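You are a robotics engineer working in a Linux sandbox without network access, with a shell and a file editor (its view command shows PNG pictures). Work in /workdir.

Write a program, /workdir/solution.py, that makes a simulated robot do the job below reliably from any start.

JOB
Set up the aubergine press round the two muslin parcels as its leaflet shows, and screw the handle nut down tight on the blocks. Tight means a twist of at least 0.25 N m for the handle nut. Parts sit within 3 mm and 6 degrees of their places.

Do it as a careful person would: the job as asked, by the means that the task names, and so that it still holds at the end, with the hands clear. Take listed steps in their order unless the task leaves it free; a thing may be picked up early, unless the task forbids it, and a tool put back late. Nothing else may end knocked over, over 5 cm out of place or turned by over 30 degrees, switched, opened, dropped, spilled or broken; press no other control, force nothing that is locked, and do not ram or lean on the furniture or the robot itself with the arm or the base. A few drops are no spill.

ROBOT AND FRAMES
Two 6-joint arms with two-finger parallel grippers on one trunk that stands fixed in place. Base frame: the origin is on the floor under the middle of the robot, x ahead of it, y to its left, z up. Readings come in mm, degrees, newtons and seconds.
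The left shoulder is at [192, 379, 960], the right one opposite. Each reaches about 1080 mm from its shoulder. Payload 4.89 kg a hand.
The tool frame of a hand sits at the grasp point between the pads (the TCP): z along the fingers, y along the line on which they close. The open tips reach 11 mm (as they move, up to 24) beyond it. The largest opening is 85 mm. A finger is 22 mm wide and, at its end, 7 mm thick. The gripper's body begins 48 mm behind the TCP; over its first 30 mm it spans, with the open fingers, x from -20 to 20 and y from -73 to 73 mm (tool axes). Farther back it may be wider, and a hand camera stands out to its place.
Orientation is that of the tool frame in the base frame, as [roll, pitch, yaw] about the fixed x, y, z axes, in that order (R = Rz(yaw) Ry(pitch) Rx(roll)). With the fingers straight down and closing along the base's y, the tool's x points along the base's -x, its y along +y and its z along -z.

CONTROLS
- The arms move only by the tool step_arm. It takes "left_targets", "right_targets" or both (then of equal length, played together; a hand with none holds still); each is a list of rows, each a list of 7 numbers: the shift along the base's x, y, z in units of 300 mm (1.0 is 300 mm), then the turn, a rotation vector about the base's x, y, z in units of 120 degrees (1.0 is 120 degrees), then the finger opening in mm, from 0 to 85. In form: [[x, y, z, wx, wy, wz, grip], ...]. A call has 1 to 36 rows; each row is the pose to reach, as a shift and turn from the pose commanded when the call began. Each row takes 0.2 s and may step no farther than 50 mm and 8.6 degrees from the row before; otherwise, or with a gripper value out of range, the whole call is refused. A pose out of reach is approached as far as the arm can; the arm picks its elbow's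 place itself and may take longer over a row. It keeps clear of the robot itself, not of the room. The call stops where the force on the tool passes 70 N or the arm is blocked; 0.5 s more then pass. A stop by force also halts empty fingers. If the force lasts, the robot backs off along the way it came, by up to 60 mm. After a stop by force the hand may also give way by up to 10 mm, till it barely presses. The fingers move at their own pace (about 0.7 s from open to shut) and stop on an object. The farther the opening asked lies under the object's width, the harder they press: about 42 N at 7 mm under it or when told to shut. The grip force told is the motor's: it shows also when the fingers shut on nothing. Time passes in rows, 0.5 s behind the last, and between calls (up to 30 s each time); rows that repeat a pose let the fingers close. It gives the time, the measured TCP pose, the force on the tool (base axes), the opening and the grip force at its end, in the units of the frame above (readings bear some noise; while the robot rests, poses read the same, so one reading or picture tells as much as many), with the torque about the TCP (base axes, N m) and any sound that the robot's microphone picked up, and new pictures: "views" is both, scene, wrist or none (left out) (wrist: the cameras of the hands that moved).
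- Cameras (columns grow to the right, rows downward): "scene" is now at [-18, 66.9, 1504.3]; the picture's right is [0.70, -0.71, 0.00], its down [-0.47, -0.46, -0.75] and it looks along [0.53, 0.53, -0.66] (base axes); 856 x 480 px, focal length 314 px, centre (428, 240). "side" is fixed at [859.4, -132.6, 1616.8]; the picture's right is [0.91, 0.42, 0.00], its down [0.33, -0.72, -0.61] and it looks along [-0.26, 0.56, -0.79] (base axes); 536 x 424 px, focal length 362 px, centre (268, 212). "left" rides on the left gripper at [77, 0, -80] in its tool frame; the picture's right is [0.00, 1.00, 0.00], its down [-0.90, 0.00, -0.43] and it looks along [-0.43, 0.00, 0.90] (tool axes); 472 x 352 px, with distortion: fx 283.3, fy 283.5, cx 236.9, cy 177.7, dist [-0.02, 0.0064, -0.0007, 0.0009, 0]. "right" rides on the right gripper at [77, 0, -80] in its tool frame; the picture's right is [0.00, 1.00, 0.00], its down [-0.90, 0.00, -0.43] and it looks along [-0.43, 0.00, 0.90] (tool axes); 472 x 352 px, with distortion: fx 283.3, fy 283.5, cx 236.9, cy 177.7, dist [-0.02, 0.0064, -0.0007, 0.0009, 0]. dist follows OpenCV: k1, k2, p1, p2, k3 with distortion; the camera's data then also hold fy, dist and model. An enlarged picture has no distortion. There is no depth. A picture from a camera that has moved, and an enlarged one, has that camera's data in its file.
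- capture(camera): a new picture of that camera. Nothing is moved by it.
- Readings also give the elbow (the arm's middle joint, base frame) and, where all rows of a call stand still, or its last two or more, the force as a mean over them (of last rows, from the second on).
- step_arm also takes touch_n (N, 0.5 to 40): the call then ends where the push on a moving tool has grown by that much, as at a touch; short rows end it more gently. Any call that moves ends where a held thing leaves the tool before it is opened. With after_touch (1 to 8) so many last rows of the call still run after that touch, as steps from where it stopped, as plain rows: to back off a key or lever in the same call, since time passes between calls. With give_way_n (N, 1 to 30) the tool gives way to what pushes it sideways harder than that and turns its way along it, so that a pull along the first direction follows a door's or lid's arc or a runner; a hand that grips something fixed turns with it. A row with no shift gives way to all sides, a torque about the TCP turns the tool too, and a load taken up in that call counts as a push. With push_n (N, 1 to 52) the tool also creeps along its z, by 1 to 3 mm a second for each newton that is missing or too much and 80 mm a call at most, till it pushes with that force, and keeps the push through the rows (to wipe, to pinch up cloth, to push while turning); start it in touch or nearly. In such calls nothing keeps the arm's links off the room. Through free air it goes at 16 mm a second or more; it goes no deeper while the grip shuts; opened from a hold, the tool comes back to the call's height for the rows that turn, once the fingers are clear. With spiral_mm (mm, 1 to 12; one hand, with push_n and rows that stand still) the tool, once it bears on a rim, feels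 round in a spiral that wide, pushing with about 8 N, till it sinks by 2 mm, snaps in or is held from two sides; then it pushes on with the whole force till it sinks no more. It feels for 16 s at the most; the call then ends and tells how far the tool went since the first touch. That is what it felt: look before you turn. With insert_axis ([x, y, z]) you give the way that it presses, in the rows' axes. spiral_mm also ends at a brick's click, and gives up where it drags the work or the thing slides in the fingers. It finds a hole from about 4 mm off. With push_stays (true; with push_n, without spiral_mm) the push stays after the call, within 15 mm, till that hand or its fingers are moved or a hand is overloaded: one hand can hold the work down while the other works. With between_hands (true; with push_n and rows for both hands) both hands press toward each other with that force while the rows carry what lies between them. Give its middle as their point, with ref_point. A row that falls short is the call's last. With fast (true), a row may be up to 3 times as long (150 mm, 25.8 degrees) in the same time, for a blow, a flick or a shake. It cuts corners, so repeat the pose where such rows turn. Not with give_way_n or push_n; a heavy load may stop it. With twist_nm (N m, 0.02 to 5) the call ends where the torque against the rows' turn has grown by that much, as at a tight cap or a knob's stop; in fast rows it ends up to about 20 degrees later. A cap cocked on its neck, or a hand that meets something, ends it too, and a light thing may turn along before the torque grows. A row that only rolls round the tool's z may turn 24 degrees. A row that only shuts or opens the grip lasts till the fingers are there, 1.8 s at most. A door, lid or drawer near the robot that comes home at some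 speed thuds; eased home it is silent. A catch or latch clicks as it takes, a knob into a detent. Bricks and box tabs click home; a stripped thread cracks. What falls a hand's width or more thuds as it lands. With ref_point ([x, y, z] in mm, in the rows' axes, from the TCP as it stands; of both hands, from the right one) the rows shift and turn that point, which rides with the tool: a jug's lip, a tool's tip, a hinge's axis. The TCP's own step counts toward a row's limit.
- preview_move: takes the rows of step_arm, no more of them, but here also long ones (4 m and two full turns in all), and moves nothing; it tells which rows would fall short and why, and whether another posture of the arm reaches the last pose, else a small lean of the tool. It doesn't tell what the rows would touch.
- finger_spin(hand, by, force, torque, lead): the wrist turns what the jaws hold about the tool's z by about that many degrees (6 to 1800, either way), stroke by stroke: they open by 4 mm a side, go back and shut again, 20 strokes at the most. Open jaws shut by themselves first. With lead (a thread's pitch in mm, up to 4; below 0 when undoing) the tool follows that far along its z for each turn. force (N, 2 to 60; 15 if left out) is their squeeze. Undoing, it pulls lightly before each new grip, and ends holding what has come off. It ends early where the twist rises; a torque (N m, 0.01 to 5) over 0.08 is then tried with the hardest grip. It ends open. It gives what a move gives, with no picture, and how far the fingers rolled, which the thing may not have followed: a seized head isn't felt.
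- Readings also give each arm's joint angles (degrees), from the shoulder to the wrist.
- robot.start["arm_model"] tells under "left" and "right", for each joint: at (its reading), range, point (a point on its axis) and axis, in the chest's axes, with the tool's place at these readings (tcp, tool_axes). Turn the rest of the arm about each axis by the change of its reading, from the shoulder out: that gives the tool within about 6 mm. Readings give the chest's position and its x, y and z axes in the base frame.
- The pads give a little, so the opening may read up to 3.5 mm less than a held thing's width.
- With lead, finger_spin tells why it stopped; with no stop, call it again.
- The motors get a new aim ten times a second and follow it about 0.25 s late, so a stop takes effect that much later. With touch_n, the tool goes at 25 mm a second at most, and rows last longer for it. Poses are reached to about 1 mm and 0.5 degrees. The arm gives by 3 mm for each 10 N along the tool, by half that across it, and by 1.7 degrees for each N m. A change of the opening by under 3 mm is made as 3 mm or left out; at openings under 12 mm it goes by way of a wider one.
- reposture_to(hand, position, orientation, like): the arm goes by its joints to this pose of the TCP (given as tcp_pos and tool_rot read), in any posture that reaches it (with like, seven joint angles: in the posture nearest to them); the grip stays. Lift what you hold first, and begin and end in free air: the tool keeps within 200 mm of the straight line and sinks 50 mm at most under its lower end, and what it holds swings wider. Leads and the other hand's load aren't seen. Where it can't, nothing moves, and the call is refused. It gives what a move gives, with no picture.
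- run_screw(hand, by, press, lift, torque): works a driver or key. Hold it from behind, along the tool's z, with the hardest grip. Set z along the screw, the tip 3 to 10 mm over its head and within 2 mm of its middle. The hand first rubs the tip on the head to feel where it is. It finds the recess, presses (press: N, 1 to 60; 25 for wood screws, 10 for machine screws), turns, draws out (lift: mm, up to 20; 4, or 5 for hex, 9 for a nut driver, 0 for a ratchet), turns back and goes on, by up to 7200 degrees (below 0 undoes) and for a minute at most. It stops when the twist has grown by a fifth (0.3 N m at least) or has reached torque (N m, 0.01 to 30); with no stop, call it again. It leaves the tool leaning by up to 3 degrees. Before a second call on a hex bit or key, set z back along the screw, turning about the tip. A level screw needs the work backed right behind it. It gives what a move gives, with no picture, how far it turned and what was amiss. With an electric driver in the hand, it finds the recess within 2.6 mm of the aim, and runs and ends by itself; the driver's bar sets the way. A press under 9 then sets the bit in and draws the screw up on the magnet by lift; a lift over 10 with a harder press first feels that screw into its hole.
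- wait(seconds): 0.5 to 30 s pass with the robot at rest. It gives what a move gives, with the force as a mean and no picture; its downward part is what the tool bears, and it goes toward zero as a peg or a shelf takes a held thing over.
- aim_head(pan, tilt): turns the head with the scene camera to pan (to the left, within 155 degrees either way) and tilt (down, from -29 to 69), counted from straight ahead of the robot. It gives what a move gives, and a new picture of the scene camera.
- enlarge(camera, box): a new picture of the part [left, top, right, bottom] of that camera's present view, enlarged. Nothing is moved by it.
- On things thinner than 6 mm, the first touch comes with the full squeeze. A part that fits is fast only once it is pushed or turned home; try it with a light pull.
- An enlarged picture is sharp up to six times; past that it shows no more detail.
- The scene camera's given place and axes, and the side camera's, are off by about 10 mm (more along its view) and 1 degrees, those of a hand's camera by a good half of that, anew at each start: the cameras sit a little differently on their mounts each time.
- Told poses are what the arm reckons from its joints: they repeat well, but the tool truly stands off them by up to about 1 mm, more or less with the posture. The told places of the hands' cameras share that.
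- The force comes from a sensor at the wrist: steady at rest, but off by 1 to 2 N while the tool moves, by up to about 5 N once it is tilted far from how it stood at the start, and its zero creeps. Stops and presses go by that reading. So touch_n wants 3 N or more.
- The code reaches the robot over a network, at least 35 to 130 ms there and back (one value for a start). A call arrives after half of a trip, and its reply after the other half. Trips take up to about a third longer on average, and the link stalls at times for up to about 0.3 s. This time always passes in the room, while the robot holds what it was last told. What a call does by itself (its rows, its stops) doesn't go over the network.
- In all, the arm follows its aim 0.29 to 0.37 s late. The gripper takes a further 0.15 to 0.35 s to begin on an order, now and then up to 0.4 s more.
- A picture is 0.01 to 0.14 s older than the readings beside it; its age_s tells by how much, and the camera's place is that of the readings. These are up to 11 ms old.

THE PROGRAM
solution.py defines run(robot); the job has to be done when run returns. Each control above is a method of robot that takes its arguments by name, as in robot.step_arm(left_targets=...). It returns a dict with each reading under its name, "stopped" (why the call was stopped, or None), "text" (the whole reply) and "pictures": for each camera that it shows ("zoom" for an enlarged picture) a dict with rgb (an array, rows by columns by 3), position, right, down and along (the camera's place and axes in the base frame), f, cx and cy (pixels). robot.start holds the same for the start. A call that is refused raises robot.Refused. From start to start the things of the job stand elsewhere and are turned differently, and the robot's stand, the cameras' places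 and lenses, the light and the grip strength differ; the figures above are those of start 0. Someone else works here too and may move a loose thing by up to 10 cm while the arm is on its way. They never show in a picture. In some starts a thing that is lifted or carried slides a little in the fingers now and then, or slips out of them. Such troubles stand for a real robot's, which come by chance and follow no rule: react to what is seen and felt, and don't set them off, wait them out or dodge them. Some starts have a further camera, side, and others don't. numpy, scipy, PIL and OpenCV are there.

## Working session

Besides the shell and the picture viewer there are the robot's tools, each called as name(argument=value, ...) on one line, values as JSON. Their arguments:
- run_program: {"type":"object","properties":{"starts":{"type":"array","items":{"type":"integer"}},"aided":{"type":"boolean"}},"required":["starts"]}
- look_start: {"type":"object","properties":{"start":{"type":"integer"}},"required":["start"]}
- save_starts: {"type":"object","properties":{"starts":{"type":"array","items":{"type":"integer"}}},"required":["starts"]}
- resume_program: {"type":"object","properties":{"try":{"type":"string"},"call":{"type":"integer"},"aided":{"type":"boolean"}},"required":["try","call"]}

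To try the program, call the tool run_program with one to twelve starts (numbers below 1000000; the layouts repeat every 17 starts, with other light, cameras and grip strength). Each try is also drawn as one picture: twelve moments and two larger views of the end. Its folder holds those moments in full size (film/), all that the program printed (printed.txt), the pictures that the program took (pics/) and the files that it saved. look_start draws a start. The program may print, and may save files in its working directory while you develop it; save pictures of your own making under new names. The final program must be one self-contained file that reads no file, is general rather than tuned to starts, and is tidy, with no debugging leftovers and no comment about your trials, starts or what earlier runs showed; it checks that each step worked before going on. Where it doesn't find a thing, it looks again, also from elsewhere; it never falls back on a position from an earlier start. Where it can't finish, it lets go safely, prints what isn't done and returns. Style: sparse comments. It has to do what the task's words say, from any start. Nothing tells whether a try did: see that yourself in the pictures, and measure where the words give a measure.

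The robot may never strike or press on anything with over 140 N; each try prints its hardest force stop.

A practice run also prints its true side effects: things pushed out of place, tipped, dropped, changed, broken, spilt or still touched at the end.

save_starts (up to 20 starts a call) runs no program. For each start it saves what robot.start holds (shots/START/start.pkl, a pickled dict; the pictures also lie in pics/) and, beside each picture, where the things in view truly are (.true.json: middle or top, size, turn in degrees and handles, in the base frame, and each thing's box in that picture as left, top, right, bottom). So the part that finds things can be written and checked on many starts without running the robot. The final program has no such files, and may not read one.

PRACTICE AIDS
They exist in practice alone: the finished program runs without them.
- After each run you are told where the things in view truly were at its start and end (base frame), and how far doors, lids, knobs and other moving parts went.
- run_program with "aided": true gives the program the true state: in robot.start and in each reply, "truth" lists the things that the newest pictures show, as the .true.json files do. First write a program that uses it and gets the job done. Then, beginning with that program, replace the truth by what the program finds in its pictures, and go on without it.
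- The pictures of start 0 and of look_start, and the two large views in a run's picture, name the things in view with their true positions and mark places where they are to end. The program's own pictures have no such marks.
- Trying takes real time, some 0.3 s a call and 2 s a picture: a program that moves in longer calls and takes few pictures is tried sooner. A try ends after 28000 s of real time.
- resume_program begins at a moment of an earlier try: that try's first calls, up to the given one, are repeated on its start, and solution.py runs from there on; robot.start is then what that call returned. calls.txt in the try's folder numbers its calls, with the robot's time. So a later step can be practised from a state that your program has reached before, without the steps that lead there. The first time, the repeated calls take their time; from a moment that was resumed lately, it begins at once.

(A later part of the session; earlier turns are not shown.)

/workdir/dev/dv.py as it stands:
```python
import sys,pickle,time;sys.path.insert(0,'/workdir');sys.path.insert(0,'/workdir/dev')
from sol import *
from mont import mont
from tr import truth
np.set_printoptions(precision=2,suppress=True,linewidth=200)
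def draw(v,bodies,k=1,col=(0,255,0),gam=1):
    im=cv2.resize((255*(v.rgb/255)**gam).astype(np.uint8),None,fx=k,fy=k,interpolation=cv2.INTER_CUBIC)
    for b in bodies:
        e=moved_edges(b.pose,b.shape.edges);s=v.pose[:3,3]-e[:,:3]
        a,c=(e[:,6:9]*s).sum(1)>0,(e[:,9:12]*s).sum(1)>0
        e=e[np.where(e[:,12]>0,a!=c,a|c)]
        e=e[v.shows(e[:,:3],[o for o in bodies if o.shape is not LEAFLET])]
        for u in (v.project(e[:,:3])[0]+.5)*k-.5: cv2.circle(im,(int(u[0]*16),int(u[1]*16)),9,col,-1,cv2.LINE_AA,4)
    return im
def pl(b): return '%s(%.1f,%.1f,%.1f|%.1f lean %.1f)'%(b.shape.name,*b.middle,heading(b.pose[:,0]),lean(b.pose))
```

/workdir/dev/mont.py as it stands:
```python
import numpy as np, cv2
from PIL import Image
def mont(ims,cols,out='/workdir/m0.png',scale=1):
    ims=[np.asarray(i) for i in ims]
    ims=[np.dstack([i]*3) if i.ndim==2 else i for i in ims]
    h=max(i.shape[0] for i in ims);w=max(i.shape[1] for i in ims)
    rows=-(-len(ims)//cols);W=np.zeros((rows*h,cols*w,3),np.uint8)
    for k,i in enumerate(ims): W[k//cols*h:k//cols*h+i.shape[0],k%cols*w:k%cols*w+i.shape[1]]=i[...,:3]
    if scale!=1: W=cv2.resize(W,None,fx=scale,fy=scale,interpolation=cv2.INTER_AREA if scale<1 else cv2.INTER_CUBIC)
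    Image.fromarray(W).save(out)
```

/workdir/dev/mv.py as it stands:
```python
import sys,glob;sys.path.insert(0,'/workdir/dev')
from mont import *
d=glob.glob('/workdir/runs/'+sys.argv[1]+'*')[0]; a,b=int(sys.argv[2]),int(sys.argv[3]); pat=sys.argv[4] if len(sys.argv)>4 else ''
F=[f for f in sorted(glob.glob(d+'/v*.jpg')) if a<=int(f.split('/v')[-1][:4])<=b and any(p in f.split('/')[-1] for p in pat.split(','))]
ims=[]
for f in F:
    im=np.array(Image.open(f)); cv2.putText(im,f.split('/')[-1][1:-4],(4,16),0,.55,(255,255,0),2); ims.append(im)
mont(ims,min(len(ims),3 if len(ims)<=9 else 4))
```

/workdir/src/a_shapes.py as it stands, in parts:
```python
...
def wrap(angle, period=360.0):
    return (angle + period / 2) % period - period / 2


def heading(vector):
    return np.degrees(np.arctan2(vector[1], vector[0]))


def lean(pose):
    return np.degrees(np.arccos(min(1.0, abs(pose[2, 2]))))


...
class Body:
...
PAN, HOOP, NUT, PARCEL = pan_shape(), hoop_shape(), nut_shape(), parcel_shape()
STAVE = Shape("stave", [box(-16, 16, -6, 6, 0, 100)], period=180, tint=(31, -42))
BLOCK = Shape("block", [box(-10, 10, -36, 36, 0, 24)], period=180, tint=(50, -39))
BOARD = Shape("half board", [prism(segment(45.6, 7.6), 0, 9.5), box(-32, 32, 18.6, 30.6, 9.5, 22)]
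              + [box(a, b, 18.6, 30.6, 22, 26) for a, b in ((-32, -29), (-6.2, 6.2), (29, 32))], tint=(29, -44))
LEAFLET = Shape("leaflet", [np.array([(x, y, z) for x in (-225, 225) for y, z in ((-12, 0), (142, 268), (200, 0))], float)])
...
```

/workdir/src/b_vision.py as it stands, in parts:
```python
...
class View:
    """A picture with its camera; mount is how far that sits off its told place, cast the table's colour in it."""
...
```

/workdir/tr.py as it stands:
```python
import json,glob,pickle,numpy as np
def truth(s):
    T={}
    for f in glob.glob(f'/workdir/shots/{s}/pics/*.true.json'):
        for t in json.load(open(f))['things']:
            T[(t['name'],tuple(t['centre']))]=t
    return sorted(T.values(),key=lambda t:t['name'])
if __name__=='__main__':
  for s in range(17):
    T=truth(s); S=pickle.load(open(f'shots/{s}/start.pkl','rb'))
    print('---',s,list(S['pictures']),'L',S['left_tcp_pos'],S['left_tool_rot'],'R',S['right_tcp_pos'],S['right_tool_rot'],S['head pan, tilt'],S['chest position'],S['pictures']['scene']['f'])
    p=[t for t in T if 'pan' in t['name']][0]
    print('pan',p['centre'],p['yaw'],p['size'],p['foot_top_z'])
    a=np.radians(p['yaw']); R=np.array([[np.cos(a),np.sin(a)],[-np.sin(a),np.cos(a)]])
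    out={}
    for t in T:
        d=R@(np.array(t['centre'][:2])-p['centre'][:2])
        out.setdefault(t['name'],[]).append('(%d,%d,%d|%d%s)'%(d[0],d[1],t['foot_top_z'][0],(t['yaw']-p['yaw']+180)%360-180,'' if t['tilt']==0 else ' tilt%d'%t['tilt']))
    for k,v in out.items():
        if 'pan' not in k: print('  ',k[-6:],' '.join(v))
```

run_program(starts=[1,9], aided=true)

```text
start 1: the program ran to its end; ended at 720 s after 418 calls; force stops 0; side effects: none; picture: runs/015_start1/film.png
truly, at the start (base frame, mm): red press pan middle [761.0, -116.0, 813.0], turned -88.0 degrees; basket stave middle [796.0, 260.0, 795.0], turned -51.0 degrees; basket stave middle [832.0, 177.0, 795.0], turned -91.0 degrees; basket stave middle [729.0, 259.0, 795.0], turned 60.0 degrees; basket stave middle [735.0, 33.0, 795.0], turned -36.0 degrees; basket stave middle [871.0, 174.0, 795.0], turned -175.0 degrees; basket stave middle [984.0, 184.0, 790.0], turned -88.0 degrees; basket stave middle [862.0, 227.0, 795.0], turned -106.0 degrees; basket stave middle [871.0, 27.0, 795.0], turned -12.0 degrees; steel hoop middle [718.0, 149.0, 754.0], turned -91.0 degrees; muslin parcel middle [879.0, -318.0, 771.0], turned -89.0 degrees; half board middle [810.0, -319.0, 758.0], turned -89.0 degrees; pressing block middle [708.0, -287.0, 757.0], turned -89.0 degrees; muslin parcel middle [881.0, -433.0, 771.0], turned -89.0 degrees; half board middle [812.0, -435.0, 758.0], turned -89.0 degrees; pressing block middle [709.0, -339.0, 757.0], turned -89.0 degrees
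truly, at the end (base frame, mm): red press pan middle [761.0, -116.0, 813.0], turned -88.0 degrees; basket stave middle [806.0, -77.0, 802.0], turned -44.0 degrees; basket stave middle [716.0, -117.0, 802.0], turned 91.0 degrees; basket stave middle [823.0, -115.0, 802.0], turned 91.0 degrees; basket stave middle [771.0, -170.0, 802.0], turned 1.0 degrees; basket stave middle [731.0, -79.0, 802.0], turned 46.0 degrees; basket stave middle [733.0, -155.0, 802.0], turned -43.0 degrees; basket stave middle [768.0, -62.0, 802.0], turned 2.0 degrees; basket stave middle [809.0, -153.0, 802.0], turned 47.0 degrees; steel hoop middle [769.0, -115.0, 845.0], turned 121.0 degrees; muslin parcel middle [797.0, -116.0, 792.0], turned -94.0 degrees; half board middle [796.0, -116.0, 831.0], turned -89.0 degrees; pressing block middle [770.0, -133.0, 852.0], turned 90.0 degrees; muslin parcel middle [745.0, -116.0, 792.0], turned 92.0 degrees; half board middle [743.0, -116.0, 831.0], turned 92.0 degrees; pressing block middle [769.0, -99.0, 852.0], turned -90.0 degrees
stave 1.2/1 1.1/1 1.5/1 0.6/1 1.3/1 0.8/0 0.8/0 0.6/0; hoop 1.3/0; parcel 2.2/6 1.4/0; half b 1.3/1 0.8/0; block 0.6/2 1.0/2
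NOT DONE the nut isn't seen on the spindle 16 t=720 ["the nut isn't seen on the spindle", "the nut isn't seen on the spindle", "the nut isn't seen on the spindle", "the nut isn't seen on the spindle", "the nut isn't seen on the spindle", "the nut isn't seen on the spindle", "the nut isn't seen on the spindle", "the nut isn't seen on the spindle", "the nut isn't seen on the spindle"]

start 9: the program ran to its end; ended at 1643 s after 774 calls; force stops 0; side effects: none; picture: runs/015_start9/film.png
truly, at the start (base frame, mm): red press pan middle [760.0, -67.0, 813.0], turned 101.0 degrees; basket stave middle [892.0, 215.0, 795.0], turned 135.0 degrees; basket stave middle [850.0, 230.0, 795.0], turned -90.0 degrees; basket stave middle [850.0, 170.0, 795.0], turned -90.0 degrees; basket stave middle [947.0, 157.0, 795.0], turned -123.0 degrees; basket stave middle [938.0, 281.0, 795.0], turned 90.0 degrees; basket stave middle [751.0, 103.0, 795.0], turned 42.0 degrees; basket stave middle [798.0, 87.0, 795.0], turned 37.0 degrees; basket stave middle [891.0, 165.0, 795.0], turned 119.0 degrees; steel hoop middle [721.0, 218.0, 754.0], turned -102.0 degrees; muslin parcel middle [883.0, -293.0, 771.0], turned -91.0 degrees; half board middle [814.0, -292.0, 758.0], turned -91.0 degrees; pressing block middle [713.0, -256.0, 757.0], turned -91.0 degrees; muslin parcel middle [881.0, -409.0, 771.0], turned -91.0 degrees; half board middle [811.0, -408.0, 758.0], turned -91.0 degrees; pressing block middle [712.0, -308.0, 757.0], turned -91.0 degrees
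truly, at the end (base frame, mm): red press pan middle [760.0, -67.0, 813.0], turned 101.0 degrees; basket stave middle [698.0, -79.0, 802.0], turned 101.0 degrees; basket stave middle [796.0, -99.0, 802.0], turned 57.0 degrees; basket stave middle [781.0, -24.0, 802.0], turned 146.0 degrees; basket stave middle [804.0, -58.0, 802.0], turned 101.0 degrees; basket stave middle [705.0, -39.0, 802.0], turned 56.0 degrees; basket stave middle [721.0, -113.0, 802.0], turned -33.0 degrees; basket stave middle [740.0, -16.0, 802.0], turned 11.0 degrees; basket stave middle [762.0, -122.0, 802.0], turned -169.0 degrees; steel hoop middle [752.0, -68.0, 846.0], turned -105.0 degrees; muslin parcel middle [724.0, -74.0, 792.0], turned 96.0 degrees; pressing block middle [713.0, -256.0, 757.0], turned -91.0 degrees; muslin parcel middle [775.0, -66.0, 792.0], turned -78.0 degrees; half board middle [725.0, -74.0, 857.0], turned 102.0 degrees; pressing block middle [712.0, -308.0, 757.0], turned -91.0 degrees; handle nut middle [677.0, -417.0, 763.0], turned -123.0 degrees
stave 0.6/0 0.8/1 1.2/0 1.1/0 1.9/0 0.8/1 1.5/0 0.5/1; hoop 0.7/0; parcel 2.5/5 3.0/1; half b 0.7/7 26.5/1; block 199.1/12 245.2/12
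NOT DONE the right arm didn't arrive (stopped in row 10 (right hand): the arm was blocked (hand on something outside); the commanded pose is now the measured one) 11 t=1643 ['the parcel lies badly in the fingers', "the parcel isn't where it was", "the right arm didn't arrive (stopped in row ", "the stave doesn't go into its place", "the stave doesn't go into its place", "the part didn't come down on the table", 'the half board slipped out', 'the half board slipped out', "the right arm didn't arrive (stopped in row ", "the right arm didn't arrive (stopped in row ", "the right arm didn't arrive (stopped in row ", "the right arm didn't arrive (stopped in row ", "the right arm didn't arrive (stopped in row ", "the right arm didn't arrive (stopped in row ", "the right arm didn't arrive (stopped in row "]
```

```bash
cd /workdir; grep -vE " (pan|found|===|  other) " runs/015_start1/log.txt | cut -c1-150 | sed -n '3,45p'; echo ...;  grep -E "SLID|TROUBLE|STOP|SOUND|WRONG|spiral" runs/015_start1/log.txt | cut -c1-150|head; grep -n -A22 "plan 15" runs/015_start1/log.txt | cut -c1-150
```

```text
  40   91s plan 0 parcel(879.6,-318.2,770.4|-91.3 lean 0.0) right 12.00 34.50 50.50 2.09 direct
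  43  112s look parcel(878.8,-316.6,770.4|-89.1 lean 0.0) [-0.85  1.59  0.  ] 0.93
  44  115s down [-0.32 -0.05  0.6  -0.14  0.   -0.16] [-0.1 -1.8  0.3] None
  45  115s look parcel(878.8,-314.5,770.4|-89.0 lean 0.0) [0.02 2.03 0.  ] 0.85
  46  118s grip 34.30 31.30 [-0.1 -1.5  0.4]
  48  119s hold [ 1.8   0.26  0.89  0.02 -0.1   0.05] 0.79 SLID 0.92 34.30
  50  121s hold [ 0.03  0.07 -0.01  0.03  0.02  0.06] 0.84 34.30
  51  125s set [ 0.08  0.6  -1.02  0.15 -0.12 -0.01] [-0.2 -1.4  0. ] [ 0.16 -0.03 -0.02] stopped in row 15 (right
  52  125s hold [ 0.88 -0.03  0.79  0.01 -0.94  0.09] 0.83 SLID 0.95 34.30
  52  125s seat [-0.79 -0.47  0.  ] 0.95 height 2.10
  55  129s placed 0 [-0.79  0.22  0.09] 1.01 0.85
  55  129s plan 1 parcel(881.6,-434.3,770.4|-89.5 lean 0.0) right 12.00 34.50 50.50 2.52 direct
  58  135s look parcel(881.3,-433.9,770.4|-89.2 lean 0.0) [-0.37  0.31  0.  ] 0.99
  59  139s down [ 0.58  0.2   0.15  0.09 -0.3   0.03] [ 0.3 -2.1 -0.5] None
  60  139s look parcel(881.1,-434.6,770.4|-89.2 lean 0.0) [-0.14 -0.68  0.  ] 0.94
  61  141s grip 33.90 30.30 [ 0.1 -2.  -0.6]
  63  142s hold [-0.05  1.27  0.01  0.    0.04 -0.03] 0.90 33.90
  66  150s hold [ 0.    0.27 -0.    0.03  0.02  0.12] 0.90 33.90
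  67  154s set [ 0.02 -0.08 -0.87 -0.03 -0.04 -0.52] [0.4 0.9 0. ] [-0.13  0.07  0.01] stopped in row 14 (right
  68  154s hold [ 0.04  0.04 -0.    0.03  0.02  0.13] 0.87 33.90
  68  154s seat [0.33 0.37 0.  ] 0.85 height 0.43
  71  157s placed 1 [-0.04 -0.17 -0.05] 1.18 0.94
  71  157s plan 2 stave(734.3,32.4,795.0|144.7 lean 0.0) right 0.00 12 28 0.00 direct
  73  162s look stave(735.3,32.4,795.0|143.9 lean 0.0) [ 1.03  0.01 -0.  ] 0.93
  74  165s down [-0.4  -0.43  0.76  0.1  -0.1   0.2 ] [-0.7 -0.4  0.2] None
  75  165s look stave(735.2,32.3,795.0|143.6 lean 0.0) [-0.09 -0.08 -0.  ] 0.96
  76  167s grip 11.90 33.30 [-0.5 -0.2  0. ]
  78  169s hold [-3.37  0.65 -4.81  0.06 -1.    0.06] 0.77 SLID 0.90 11.90
  80  172s hold [ 1.96  0.03  0.66  0.03 -0.86  0.03] 0.74 SLID 0.86 11.90
  81  176s set [-0.89  0.33  1.33  0.29 -0.34  0.09] [ 2.8 -1.7  0.4] [ 0.15 -0.2   0.03] None
  82  176s hold [-3.92 -0.31  1.47  0.    3.67  0.  ] 0.81 SLID 0.93 11.90
  82  176s seat [1.87 0.53 0.  ] 4.02 height -0.10
  84  178s hold [ 0.03  0.27  0.    0.02 -0.01 -0.  ] 0.91 11.90
  85  180s set [-0.48 -0.02  1.06 -0.29 -0.1  -0.1 ] [ 4.  -0.7  0.2] [ 0.04 -0.27  0.03] None
  86  180s hold [-3.81 -0.16  1.02  0.01  3.05 -0.02] 0.80 SLID 0.95 11.90
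  86  180s seat [1.58 0.25 0.  ] 3.22 height -0.18
  89  184s placed 2 [2.18 0.31 0.02] 3.14 0.94
  89  184s plan 3 stave(871.2,26.8,795.0|168.3 lean 0.0) right 20.00 12 28 2.34 direct
  91  188s look stave(871.3,27.0,795.0|168.1 lean 0.0) [ 0.19  0.21 -0.  ] 0.92
  92  191s down [-0.84  0.08 -0.13  0.13  0.1  -0.19] [-0.3 -1.2  0.6] None
  93  191s look stave(871.9,26.7,795.0|168.4 lean 0.0) [ 0.52 -0.31  0.  ] 0.93
  94  193s grip 11.90 33.40 [-0.2 -1.1  0.7]
  96  194s hold [ 0.   -0.21  0.    0.03 -0.    0.02] 0.76 11.90
...
  48  119s hold [ 1.8   0.26  0.89  0.02 -0.1   0.05] 0.79 SLID 0.92 34.30
  52  125s hold [ 0.88 -0.03  0.79  0.01 -0.94  0.09] 0.83 SLID 0.95 34.30
  78  169s hold [-3.37  0.65 -4.81  0.06 -1.    0.06] 0.77 SLID 0.90 11.90
  80  172s hold [ 1.96  0.03  0.66  0.03 -0.86  0.03] 0.74 SLID 0.86 11.90
  82  176s hold [-3.92 -0.31  1.47  0.    3.67  0.  ] 0.81 SLID 0.93 11.90
  86  180s hold [-3.81 -0.16  1.02  0.01  3.05 -0.02] 0.80 SLID 0.95 11.90
 100  202s hold [-5.29  0.41 -2.71  0.05 -1.29  0.09] 0.65 SLID 0.79 11.90
 198  365s   other 2 [3.16 0.43 0.06] 3.49 0.74 WRONG
 206  379s hold [ 4.23 -0.21  0.79  0.03 -2.47  0.  ] 0.71 SLID 0.84 11.90
 254  464s hold [ 0.01 -0.68  0.66 -1.24  0.01  0.08] 0.64 SLID 0.78 12.90
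318: 286  514s plan 15 handle nut(673.1,-439.8,763.3|137.4 lean 0.0) right 0.00 29.50 45.50 0.00 direct
319- 288  517s look handle nut(674.0,-439.9,763.3|137.0 lean 0.0) [ 0.89 -0.1   0.  ] 0.76
320- 289  521s down [ 0.07  0.3  -0.81 -0.2   0.1  -0.28] [ 0.3 -0.8  0.4] None
321- 290  521s look handle nut(674.2,-440.3,763.3|136.5 lean 0.0) [ 0.17 -0.4   0.  ] 0.70
322- 291  523s grip 30.10 38.90 [-0.3 -1.5  0.2]
323- 293  524s hold [1.43 0.2  1.63 0.01 0.04 0.11] 0.62 SLID 0.76 30.10
324- 295  531s hold [-0.01 -0.12 -0.   -0.    0.01  0.02] 0.71 30.10
325- 295  531s pan [-0.39 -0.4  -0.05] 0.78
326- 296  535s set [ 0.85  0.3  -0.75  0.11 -0.15 -0.24] [ 0.3 -1.2 -2.6] [ 0.11 -0.08 -0.01] stopped in row 15 (right
327- 297  535s hold [ 0.04  0.14 -0.02  0.    0.01  0.08] 0.68 30.10
328- 297  535s pan [-0.07  0.15 -0.01] 0.81
329- 297  535s seat [ 0.24 -0.96  0.  ] 0.21 height 0.56
330- 300  539s pan [ 0.06 -0.04  0.09] 0.76
331- 300  539s placed 15 [-0.12 -1.03  0.06] 0.16 0.77
332- 300  539s === ck 16
333- 302  541s pan [ 0.18  0.15 -0.07] 0.76
334- 302  541s nut [-0.23 -0.15  0.26  0.   -0.    0.03] 134.95 0.74
335- 305  546s   STOP stopped in row 3 (right hand): the torque grew by the amount asked; the commanded pose is now the measured one
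336- 316  562s tight [0.   0.05 0.05 0.09 0.08 0.05 0.05 0.06 0.06 0.05 0.07 0.06] 30.80 None
337- 316  562s turn 135.08 [-6.  -2.2  1.8] [-0.2  -0.92  0.04] -0.02 None
338- 320  567s pan [0.56 0.04 0.09] 0.83
339- 320  567s nut [ 0.07  0.3  -0.18  0.06 -0.1  -1.56] 134.92 0.60
340- 323  574s   STOP stopped in row 3 (right hand): the torque grew by the amount asked; the commanded pose is now the measured one
```

```bash
cd /workdir && grep -E "SLID|TROUBLE|STOP|SOUND|WRONG|spiral|plan|gone|set_down" runs/015_start9/log.txt | cut -c1-170 | head -80
```

```text
  41   94s plan 0 parcel(879.8,-409.9,770.4|-93.4 lean 0.0) right 12.00 34.50 50.50 2.09 direct
  51  124s hold [12.05 -0.4  -0.4  -0.   -9.14 -0.06] 0.62 SLID 0.77 34.00
  57  137s   STOP stopped in row 2 (right hand): it sank and bears again, or is held from two sides; the commanded pose is now the measured one
  57  137s spiral [ 3.84 -0.9   2.64  0.22 -1.81 -0.61] [0.1 0.5 0.7] stopped in row 2 (right 
  60  138s hold [ 5.73  0.   -0.81  0.02 -8.49 -0.04] 0.48 SLID 0.74 34.00
  60  138s TROUBLE the parcel lies badly in the fingers
  67  153s hold [-3.21  0.22 -4.3  -0.02  9.92 -0.05] 0.56 SLID 0.69 33.50
  68  157s set_down [ 0.91  0.52 -2.89 -0.04 -0.13 -0.11] [ 0.  -0.2 -0.8] None
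  70  160s plan 0 parcel(882.1,-293.4,770.4|-93.6 lean 0.0) right 12.00 34.50 50.50 2.09 direct
  85  188s plan 1 parcel(880.3,-410.9,770.4|-93.4 lean 0.0) right 12.00 34.50 50.50 2.47 direct
  88  193s TROUBLE the parcel isn't where it was
  96  207s   STOP stopped in row 15 (right hand): the arm was blocked (forearm on something outside); the commanded pose is now the measured one
  96  207s TROUBLE the right arm didn't arrive (stopped in row 15 (right hand): the arm was blocked (forearm on something outside); the commanded pose is now the measured
 114  243s plan 1 parcel(880.3,-398.4,770.4|-98.0 lean 0.0) right 12.00 34.50 50.50 2.47 direct
 129  274s plan 2 stave(798.4,86.5,795.0|36.6 lean 0.0) left 0.00 12 28 0.00 direct
 144  299s plan 3 stave(892.5,214.9,795.0|135.2 lean 0.0) left 0.00 12 28 0.19 direct
 155  318s hold [12.79 -0.1  -3.97  0.02 -8.28  0.02] 0.66 SLID 0.81 12.00
 157  320s hold [-4.51 -0.29 -6.02  0.02 -0.34  0.07] 0.53 SLID 0.81 12.00
 163  330s   STOP stopped in row 2 (left hand): it sank and bears again, or is held from two sides; the commanded pose is now the measured one
 163  330s spiral [ 3.74 -0.13  3.35 -0.2  -0.41 -0.31] [-0.4  1.3  2.1] stopped in row 2 (left h
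 164  330s hold [-18.82   0.91   3.34   0.06   7.51   0.01] 0.70 SLID 0.84 12.00
 168  344s spiral [-8.42 -2.37  3.47 -0.87  0.29 -2.17] [ 3.1 -3.8  9.2] None
 169  344s hold [ 1.53 -0.56 -0.16  0.01  2.79  0.03] 0.68 SLID 0.89 12.00
 171  346s hold [ 0.69 -0.43 -0.27 -0.03  2.09  0.  ] 0.78 SLID 0.93 12.00
 171  346s TROUBLE the stave doesn't go into its place
 176  358s set_down [-0.25 -0.14 -1.42  0.    0.4   0.36] [-0.4  1.   3.7] None
 180  364s plan 3 stave(938.5,281.1,795.0|89.9 lean 0.0) left 0.00 12 28 2.33 direct
 191  385s hold [ 9.81 -0.12 -5.07 -0.01 -6.34 -0.01] 0.67 SLID 0.86 12.00
 206  403s plan 4 stave(892.8,214.8,795.0|135.2 lean 0.0) left 0.00 12 28 0.20 direct
 220  427s plan 5 stave(850.2,229.6,795.0|89.7 lean 0.0) left 0.00 12 28 0.00 direct
 231  447s hold [13.36 -0.36 -3.74  0.06 -8.43  0.06] 0.74 SLID 0.87 12.00
 233  449s hold [-0.19 -0.1  -4.19  0.02 -0.54  0.08] 0.64 SLID 0.85 12.00
 235  452s hold [-5.81 -0.02 -4.47  0.03 -0.84  0.08] 0.72 SLID 0.85 12.00
 237  454s hold [18.22 -0.45 -0.94 -0.01 -7.54  0.03] 0.65 SLID 0.88 12.00
 239  457s hold [-7.85  0.23  0.16  0.06  8.16  0.07] 0.71 SLID 0.86 12.00
 243  463s hold [-3.28 -0.   -4.13  0.06 -1.49  0.13] 0.72 SLID 0.83 12.00
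 245  464s TROUBLE the stave doesn't go into its place
 249  473s hold [ 9.89 -0.28 -5.16 -0.02 -7.12  0.03] 0.79 SLID 0.91 12.00
 250  477s set_down [-0.25 -0.14  5.31 -0.32  0.32 -0.04] [0.4 0.1 2.2] stopped in row 13 (left 
 251  478s TROUBLE the part didn't come down on the table
 255  487s hold [-5.59  0.01  1.51  0.    0.62  0.  ] 0.78 SLID 0.89 12.00
 256  491s set_down [-0.02 -0.41 -3.22 -0.23  0.03  0.13] [-0.3  0.2  1.5] None
 260  497s plan 5 stave(751.2,102.7,795.0|40.6 lean 0.0) left 0.00 12 28 0.00 direct
 274  519s plan 6 stave(891.6,164.5,795.0|118.6 lean 0.0) left 10.00 12 28 1.13 direct
 288  542s plan 7 stave(638.8,13.3,790.0|180.0 lean 0.0) right 0.00 12 28 0.00 direct
 298  562s hold [-1.1   0.47 -6.77  0.02 -1.3   0.03] 0.65 SLID 0.83 12.00
 303  570s plan 8 stave(947.7,157.2,795.0|56.1 lean 0.0) left 30.00 12 28 5.49 direct
 318  598s plan 9 stave(850.3,169.7,795.0|89.2 lean 0.0) left 0.00 12 28 0.00 direct
 329  620s hold [ 4.35 -0.15 -0.49 -0.02 -2.11  0.04] 0.62 SLID 0.89 12.00
 336  628s plan 10 hoop(720.9,218.1,754.5|0.0 lean 0.0) left 0.00 16 32 1.20 direct
 350  652s plan 11 half board(812.1,-290.9,758.0|-90.6 lean 0.0) right 0.00 12.40 28.40 0.75 RELAY [ 898.69 -174.23]
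 361  674s set_down [-0.12 -0.19 -0.17 -0.09  0.18  0.27] [-0.1  0.1  0.1] stopped in row 13 (right
 363  677s plan 11 half board(898.6,-147.8,753.0|0.0 lean 0.0) right 0.00 12.40 28.40 1.22 direct
 379  704s   STOP stopped in row 2 (right hand): the held thing left the tool; the commanded pose is now the measured one
 379  704s spiral [ -0.38  -0.28 -25.98   0.06   0.33  -0.32] [-0.8  0.  -0.7] stopped in row 2 (right 
 380  704s TROUBLE the half board slipped out
 390  718s plan 11 half board(810.1,-407.6,758.0|-90.6 lean 0.0) right 0.00 12.40 28.40 1.68 RELAY [ 897.34 -173.96]
 400  746s set_down [ 0.24 -0.35 -0.07  0.22  0.17 -0.03] [-0.4 -0.2  0.3] stopped in row 14 (right
 402  749s plan 11 half board(897.6,-147.7,753.0|0.0 lean 0.0) right 0.00 12.40 28.40 2.17 direct
 418  775s TROUBLE the half board slipped out
 473  913s   STOP stopped in row 10 (right hand): the arm was blocked (hand on something outside); the commanded pose is now the measured one
 473  913s TROUBLE the right arm didn't arrive (stopped in row 10 (right hand): the arm was blocked (hand on something outside); the commanded pose is now the measured on
 522 1034s   STOP stopped in row 10 (right hand): the arm was blocked (hand on something outside); the commanded pose is now the measured one
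 522 1034s TROUBLE the right arm didn't arrive (stopped in row 10 (right hand): the arm was blocked (hand on something outside); the commanded pose is now the measured on
 571 1152s   STOP stopped in row 10 (right hand): the arm was blocked (hand on something outside); the commanded pose is now the measured one
 571 1152s TROUBLE the right arm didn't arrive (stopped in row 10 (right hand): the arm was blocked (hand on something outside); the commanded pose is now the measured on
 620 1270s   STOP stopped in row 10 (right hand): the arm was blocked (hand on something outside); the commanded pose is now the measured one
 620 1270s TROUBLE the right arm didn't arrive (stopped in row 10 (right hand): the arm was blocked (hand on something outside); the commanded pose is now the measured on
 669 1393s   STOP stopped in row 10 (right hand): the arm was blocked (hand on something outside); the commanded pose is now the measured one
 669 1393s TROUBLE the right arm didn't arrive (stopped in row 10 (right hand): the arm was blocked (hand on something outside); the commanded pose is now the measured on
 718 1515s   STOP stopped in row 10 (right hand): the arm was blocked (hand on something outside); the commanded pose is now the measured one
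 718 1515s TROUBLE the right arm didn't arrive (stopped in row 10 (right hand): the arm was blocked (hand on something outside); the commanded pose is now the measured on
 767 1633s   STOP stopped in row 10 (right hand): the arm was blocked (hand on something outside); the commanded pose is now the measured one
 767 1633s TROUBLE the right arm didn't arrive (stopped in row 10 (right hand): the arm was blocked (hand on something outside); the commanded pose is now the measured on
```

```bash
cd /workdir && cat > dev/tt.py <<'E'
# estimate vs truth for logged bodies
from dv import *
import glob
SH={s.name:s for s in (PAN,LEAFLET,STAVE,HOOP,PARCEL,BOARD,BLOCK,NUT)}
N={'stave':'basket stave','hoop':'steel hoop','parcel':'muslin parcel','half board':'half board','block':'pressing block','handle nut':'handle nut','pan':'red press pan'}
def load(r): return pickle.load(open(glob.glob('/workdir/runs/'+r+'*')[0]+'/rec.pkl','rb'))
def view(D,L):
    p=D['pics'][L['pic']]; m,c=D['arms'][p['cam']]; return View(p['pic'],m,p['w'],c)
def tru(D,L,b):
    T=[t for t in D['pics'][L['pic']]['truth'] or [] if t['name']==N[b.shape.name]]
    return min(T,key=lambda t:norm(t['centre']-b.middle),default=None)
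if __name__=='__main__':
    D=load(sys.argv[1])
    for L in D['logs']:
        if int(sys.argv[2])<=L['n']<=int(sys.argv[3]) and L['tag']!='pan':
            n,P=L['bodies'][0]; b=Body(SH[n],P); t=tru(D,L,b)
            if t: print(L['n'],L['tag'],n,'est-true',(b.middle-t['centre'])@P[:3,:3],'lean %.1f true %d'%(lean(P),t['tilt']),'yaw %.1f'%wrap(heading(P[:,0])-t['yaw'],180))
E
cd dev; python3 tt.py 015_start9 44 62;  python3 tt.py 015_start9 146 172; python3 tt.py 015_start1 73 104; python3 mv.py 015_start9 148 172 hold
```

```text
45 look parcel est-true [ 1.97 -1.11 -0.6 ] lean 0.0 true 0 yaw -0.2
48 hold parcel est-true [ 2.11 -0.09 -0.3 ] lean 0.0 true 0 yaw -0.3
51 hold parcel est-true [ 9.64  0.78 -2.58] lean 9.1 true 1 yaw 2.3
53 hold parcel est-true [ 9.68  1.12 -2.39] lean 0.2 true 9 yaw 1.4
55 hold parcel est-true [ 9.46  1.12 -2.29] lean 0.1 true 9 yaw 1.4
58 hold parcel est-true [ 8.56  0.86 -3.38] lean 1.8 true 1 yaw 2.0
60 hold parcel est-true [ 9.58  1.11 -4.09] lean 10.2 true 1 yaw 2.0
146 look stave est-true [ 0.22  0.43 -0.  ] lean 0.0 true 0 yaw -0.2
148 look stave est-true [ 0.22  0.24 -0.  ] lean 0.0 true 0 yaw -0.3
151 hold stave est-true [ 0.27  0.43 -0.11] lean 0.1 true 0 yaw -0.4
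153 hold stave est-true [-0.81  0.03 -0.44] lean 0.1 true 0 yaw -0.2
155 hold stave est-true [ 4.45  0.39 -5.19] lean 8.3 true 0 yaw 0.3
157 hold stave est-true [ 0.41 -0.4  -7.52] lean 8.6 true 0 yaw 0.4
159 hold stave est-true [-0.82  0.54 -6.97] lean 0.8 true 6 yaw 0.4
161 hold stave est-true [-0.98  0.13 -6.01] lean 0.5 true 6 yaw -0.3
164 hold stave est-true [-13.63   0.62  -4.29] lean 7.9 true 6 yaw 0.4
166 hold stave est-true [-13.64   0.77  -3.29] lean 8.0 true 6 yaw 0.4
169 hold stave est-true [-5.79 -0.25 -5.28] lean 2.7 true 3 yaw 0.3
171 hold stave est-true [-2.7   0.05 -1.97] lean 4.8 true 3 yaw 1.3
73 look stave est-true [-0.6   0.32 -0.  ] lean 0.0 true 0 yaw -0.1
75 look stave est-true [-0.58  0.44 -0.  ] lean 0.0 true 0 yaw -0.4
78 hold stave est-true [-5.03  1.22 -4.38] lean 1.0 true 0 yaw -0.4
80 hold stave est-true [-2.86  0.96 -3.52] lean 1.0 true 1 yaw -0.5
82 hold stave est-true [-3.58  0.58 -2.85] lean 4.0 true 2 yaw -0.5
84 hold stave est-true [-3.1   0.78 -2.95] lean 4.0 true 2 yaw -0.5
86 hold stave est-true [-2.33 -0.22 -1.81] lean 3.2 true 1 yaw -0.5
89 placed stave est-true [-2.1  -0.23 -0.58] lean 3.1 true 0 yaw -0.5
91 look stave est-true [-0.33 -0.09 -0.  ] lean 0.0 true 0 yaw 0.1
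93 look stave est-true [-0.9   0.11 -0.  ] lean 0.0 true 0 yaw 0.4
96 hold stave est-true [-0.62 -0.22  0.31] lean 0.0 true 0 yaw 0.5
98 hold stave est-true [-0.11  0.05  0.03] lean 0.1 true 0 yaw 0.6
100 hold stave est-true [-6.78  0.29 -2.35] lean 1.2 true 0 yaw 0.7
102 hold stave est-true [-6.62  0.36 -0.13] lean 1.3 true 0 yaw 0.9
104 hold stave est-true [-4.84  0.19 -0.04] lean 0.6 true 5 yaw 0.5
```

View /workdir/m0.png

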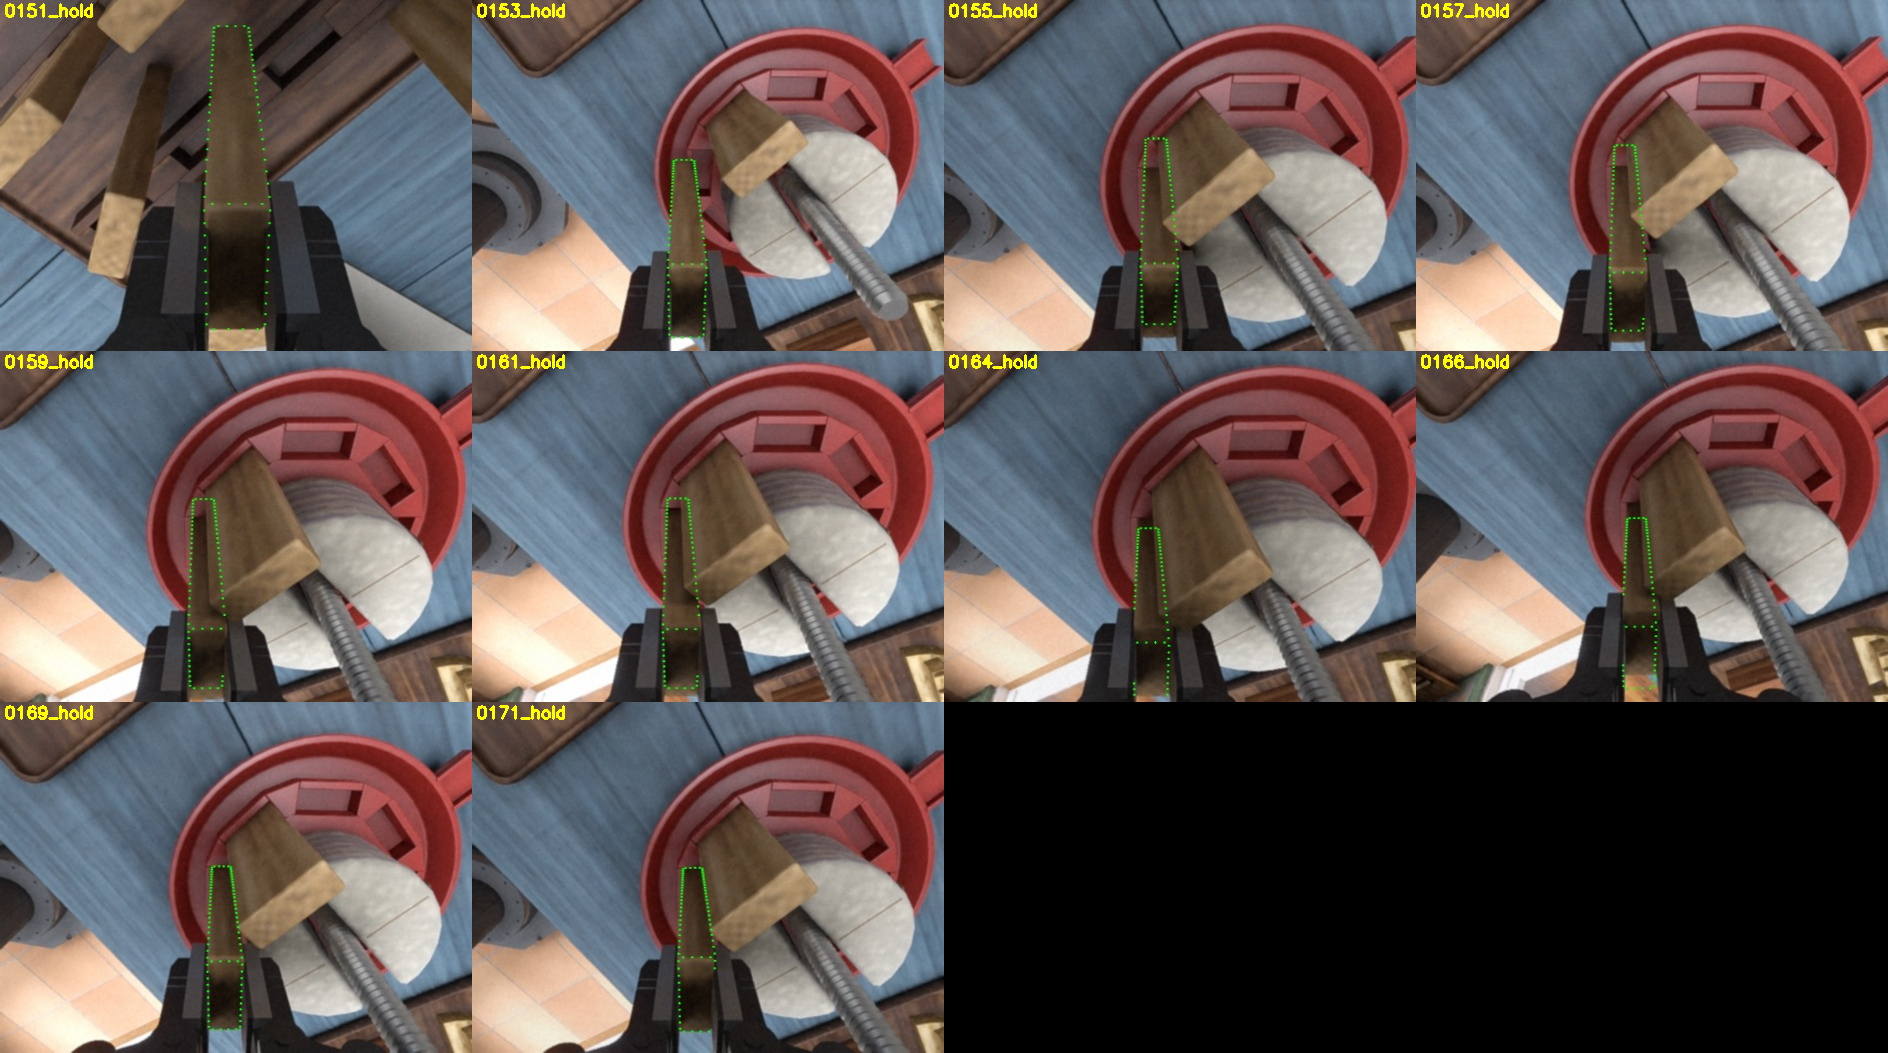

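```bash
cd /workdir/dev && cat > /tmp/a.py <<'E'
import sys;sys.path.insert(0,'/workdir/dev')
from tt import *
D=load('015_start9')
for n,k,kw,o in D['calls']:
    if n in (93,94,95,96,471,472,473) and k=='step_arm': print(n,o['right_tcp_pos'],o['right_tool_rot'],o['right_joint angles'],o['right_elbow'],o['right_force'],o['left_tcp_pos'])
E
python3 /tmp/a.py; sed -n '/^ 363 /,/^ 418 /p' ../runs/015_start9/log.txt | grep -v " pan " | cut -c1-150; python3 tt.py 015_start9 363 380;  sed -n '/^ 300 /,/^ 345 /p' ../runs/015_start1/log.txt | tail -9| cut -c1-150; python3 mv.py 015_start9 365 380 hold,look
```

```text
93 [878.6, -434.3, 942.4] [179.9, -11.7, 86.7] [-13.9, 48.7, 0.0, 49.8, 96.3, 78.5, 79.2] [372.0, -490.0, 1240.9] [0.8, -0.2, -0.9] [530.6, 395.9, 1079.8]
94 [790.4, -380.3, 1079.6] [180.0, 9.7, 160.0] [-6.7, 26.9, 0.0, 68.6, 104.9, 92.2, 13.1] [252.0, -435.1, 1339.0] [-0.1, 0.0, -0.6] [530.5, 396.0, 1079.9]
96 [800.8, -509.4, 1061.5] [176.1, -32.7, 66.9] [-27.7, 29.0, 0.0, 71.3, 101.9, 57.1, 87.0] [244.9, -510.0, 1331.9] [2.1, 0.0, -0.3] [530.7, 395.8, 1079.9]
471 [719.0, -540.4, 1079.2] [-179.9, 9.9, 160.0] [-22.0, 17.7, 0.0, 81.7, 109.3, 89.7, -2.0] [183.0, -462.1, 1364.9] [0.5, 0.1, -0.7] [530.2, 396.3, 1079.6]
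473 [730.8, -626.6, 1068.8] [162.9, -12.9, 103.2] [-35.5, 23.6, 0.0, 75.0, 100.7, 68.8, 43.6] [203.1, -513.1, 1349.2] [1.0, -0.5, -0.6] [530.4, 395.7, 1079.6]
 363  677s === ck 11
 363  677s plan 11 half board(898.6,-147.8,753.0|0.0 lean 0.0) right 0.00 12.40 28.40 1.22 direct
 366  684s look half board(898.7,-148.2,753.0|0.3 lean 0.0) [ 0.16 -0.41  0.  ] 0.92
 367  687s down [ 0.04  0.32  1.04 -0.4   0.1   0.35] [-0.1 -0.6 -0.4] None
 368  687s look half board(898.7,-147.8,753.0|0.2 lean 0.0) [-0.    0.42  0.  ] 0.84
 369  689s grip 12.80 34.20 [-0.6 -0.2  0.1]
 371  690s hold [ 0.28 -0.01  0.04  0.01  0.01  0.02] 0.84 12.80
 373  695s hold [-0.05  0.05  0.01  0.03  0.01 -0.04] 0.79 12.80
 374  698s set [ -0.57   0.41 -32.85   0.11  -0.05  -0.06] [-0.7 -0.1 -0.8] [ 0.01 -0.11 -0.01] stopped in row 9 (right 
 375  698s hold [-0.47  0.   -0.01 -0.02  0.02 -0.08] 0.79 12.80
 375  698s seat [ 0.57 -0.22 33.03] 0.21 height 33.03
 377  700s hold [-0.08  0.03 -0.02 -0.    0.02 -0.09] 0.74 12.80
 378  703s set [ -0.21  -0.   -31.48   0.06   0.43  -0.32] [-0.4  0.2 -0.7] [-0.03 -0.06 -0.01] stopped in row 6 (right 
 379  704s   STOP stopped in row 2 (right hand): the held thing left the tool; the commanded pose is now the measured one
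 379  704s spiral [ -0.38  -0.28 -25.98   0.06   0.33  -0.32] [-0.8  0.  -0.7] stopped in row 2 (right 
 380  704s TROUBLE the half board slipped out
 384  709s === ck 11
 390  718s find_pan pan(757.3,-67.4,812.5|101.4 lean 0.0) 0.78
 390  718s === ck 11
 390  718s plan 11 half board(810.1,-407.6,758.0|-90.6 lean 0.0) right 0.00 12.40 28.40 1.68 RELAY [ 897.34 -173.96]
 392  732s look half board(810.5,-407.2,758.0|-90.9 lean 0.0) [0.38 0.38 0.  ] 0.92
 393  734s down [-0.2   0.09  1.14 -0.1  -0.2  -0.12] [0.3 0.  0.3] None
 394  734s look half board(810.7,-407.1,758.0|-90.8 lean 0.0) [0.22 0.12 0.  ] 0.92
 395  737s grip 12.80 28.20 [-0.6 -0.4  0.2]
 397  738s hold [ 0.08  0.08  0.02  0.05 -0.01  0.09] 0.83 12.80
 399  742s hold [-0.01  0.11  0.05  0.06 -0.01  0.1 ] 0.93 12.80
 400  746s set_down [ 0.24 -0.35 -0.07  0.22  0.17 -0.03] [-0.4 -0.2  0.3] stopped in row 14 (right
 402  749s === ck 11
 402  749s plan 11 half board(897.6,-147.7,753.0|0.0 lean 0.0) right 0.00 12.40 28.40 2.17 direct
 405  756s look half board(897.7,-147.9,753.0|-0.2 lean 0.0) [ 0.08 -0.18  0.  ] 0.94
 406  759s down [ 0.08  0.11  0.63 -0.   -0.1  -0.33] [-0.6 -0.3 -0.1] None
 407  759s look half board(897.9,-147.7,753.0|-0.2 lean 0.0) [0.2  0.18 0.  ] 0.82
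 408  761s grip 12.80 33.80 [-0.1 -0.2  0.2]
 410  762s hold [ 0.01 -0.01  0.04  0.01 -0.    0.  ] 0.83 12.80
 412  768s hold [0.03 0.03 0.02 0.02 0.01 0.08] 0.80 12.80
 413  770s set [  0.35  -0.09 -31.77   0.11  -0.07   0.11] [-0.1 -0.2 -0.5] [ 0.01 -0.02 -0.01] stopped in row 9 (right 
 414  770s hold [-0.7   0.08 -0.05  0.03  0.02 -0.04] 0.59 13.20
 414  770s seat [ 0.27 -1.   32.09] 0.29 height 32.09
 416  772s hold [-0.02  0.03 -0.02  0.    0.02  0.01] 0.67 13.20
 417  775s set [ -0.37   0.17 -30.52  -0.15  -0.24  -0.22] [ 0.2  0.3 -0.9] [-0.04  0.02 -0.01] stopped in row 6 (right 
 418  775s TROUBLE the half board slipped out
366 look half board est-true [-1.27 -0.22  0.  ] lean 0.0 true 0 yaw 0.3
368 look half board est-true [-1.27  0.2   0.  ] lean 0.0 true 0 yaw 0.2
371 hold half board est-true [-0.88 -0.1  -0.04] lean 0.1 true 0 yaw 0.2
373 hold half board est-true [0.49 1.61 0.77] lean 0.3 true 1 yaw -0.1
375 hold half board est-true [0.07 0.91 0.55] lean 0.2 true 3 yaw 0.4
377 hold half board est-true [0.05 0.98 0.3 ] lean 0.2 true 3 yaw 0.3
 404  699s pan [ 0.15 -0.14  0.01] 0.85
 404  699s nut [ -0.36  -0.35  -0.07  -0.32   0.17 -41.42] 130.41 0.38
 404  699s TROUBLE the nut isn't seen on the spindle
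 409  706s === ck 16
 411  707s pan [ 0.06 -0.1   0.04] 0.82
 411  707s nut [-0.11  0.12 -0.09  0.02 -0.13 70.5 ] 130.35 0.35
 411  707s TROUBLE the nut isn't seen on the spindle
 413  709s end
 413  709s JUDGE stave 1.2/1 1.1/1 1.5/1 0.6/1 1.3/1 0.8/0 0.8/0 0.6/0; hoop 1.3/0; parcel 2.2/6 1.4/0; half b 1.3/1 0.8/0; block 0.6/2 1.0/2
```

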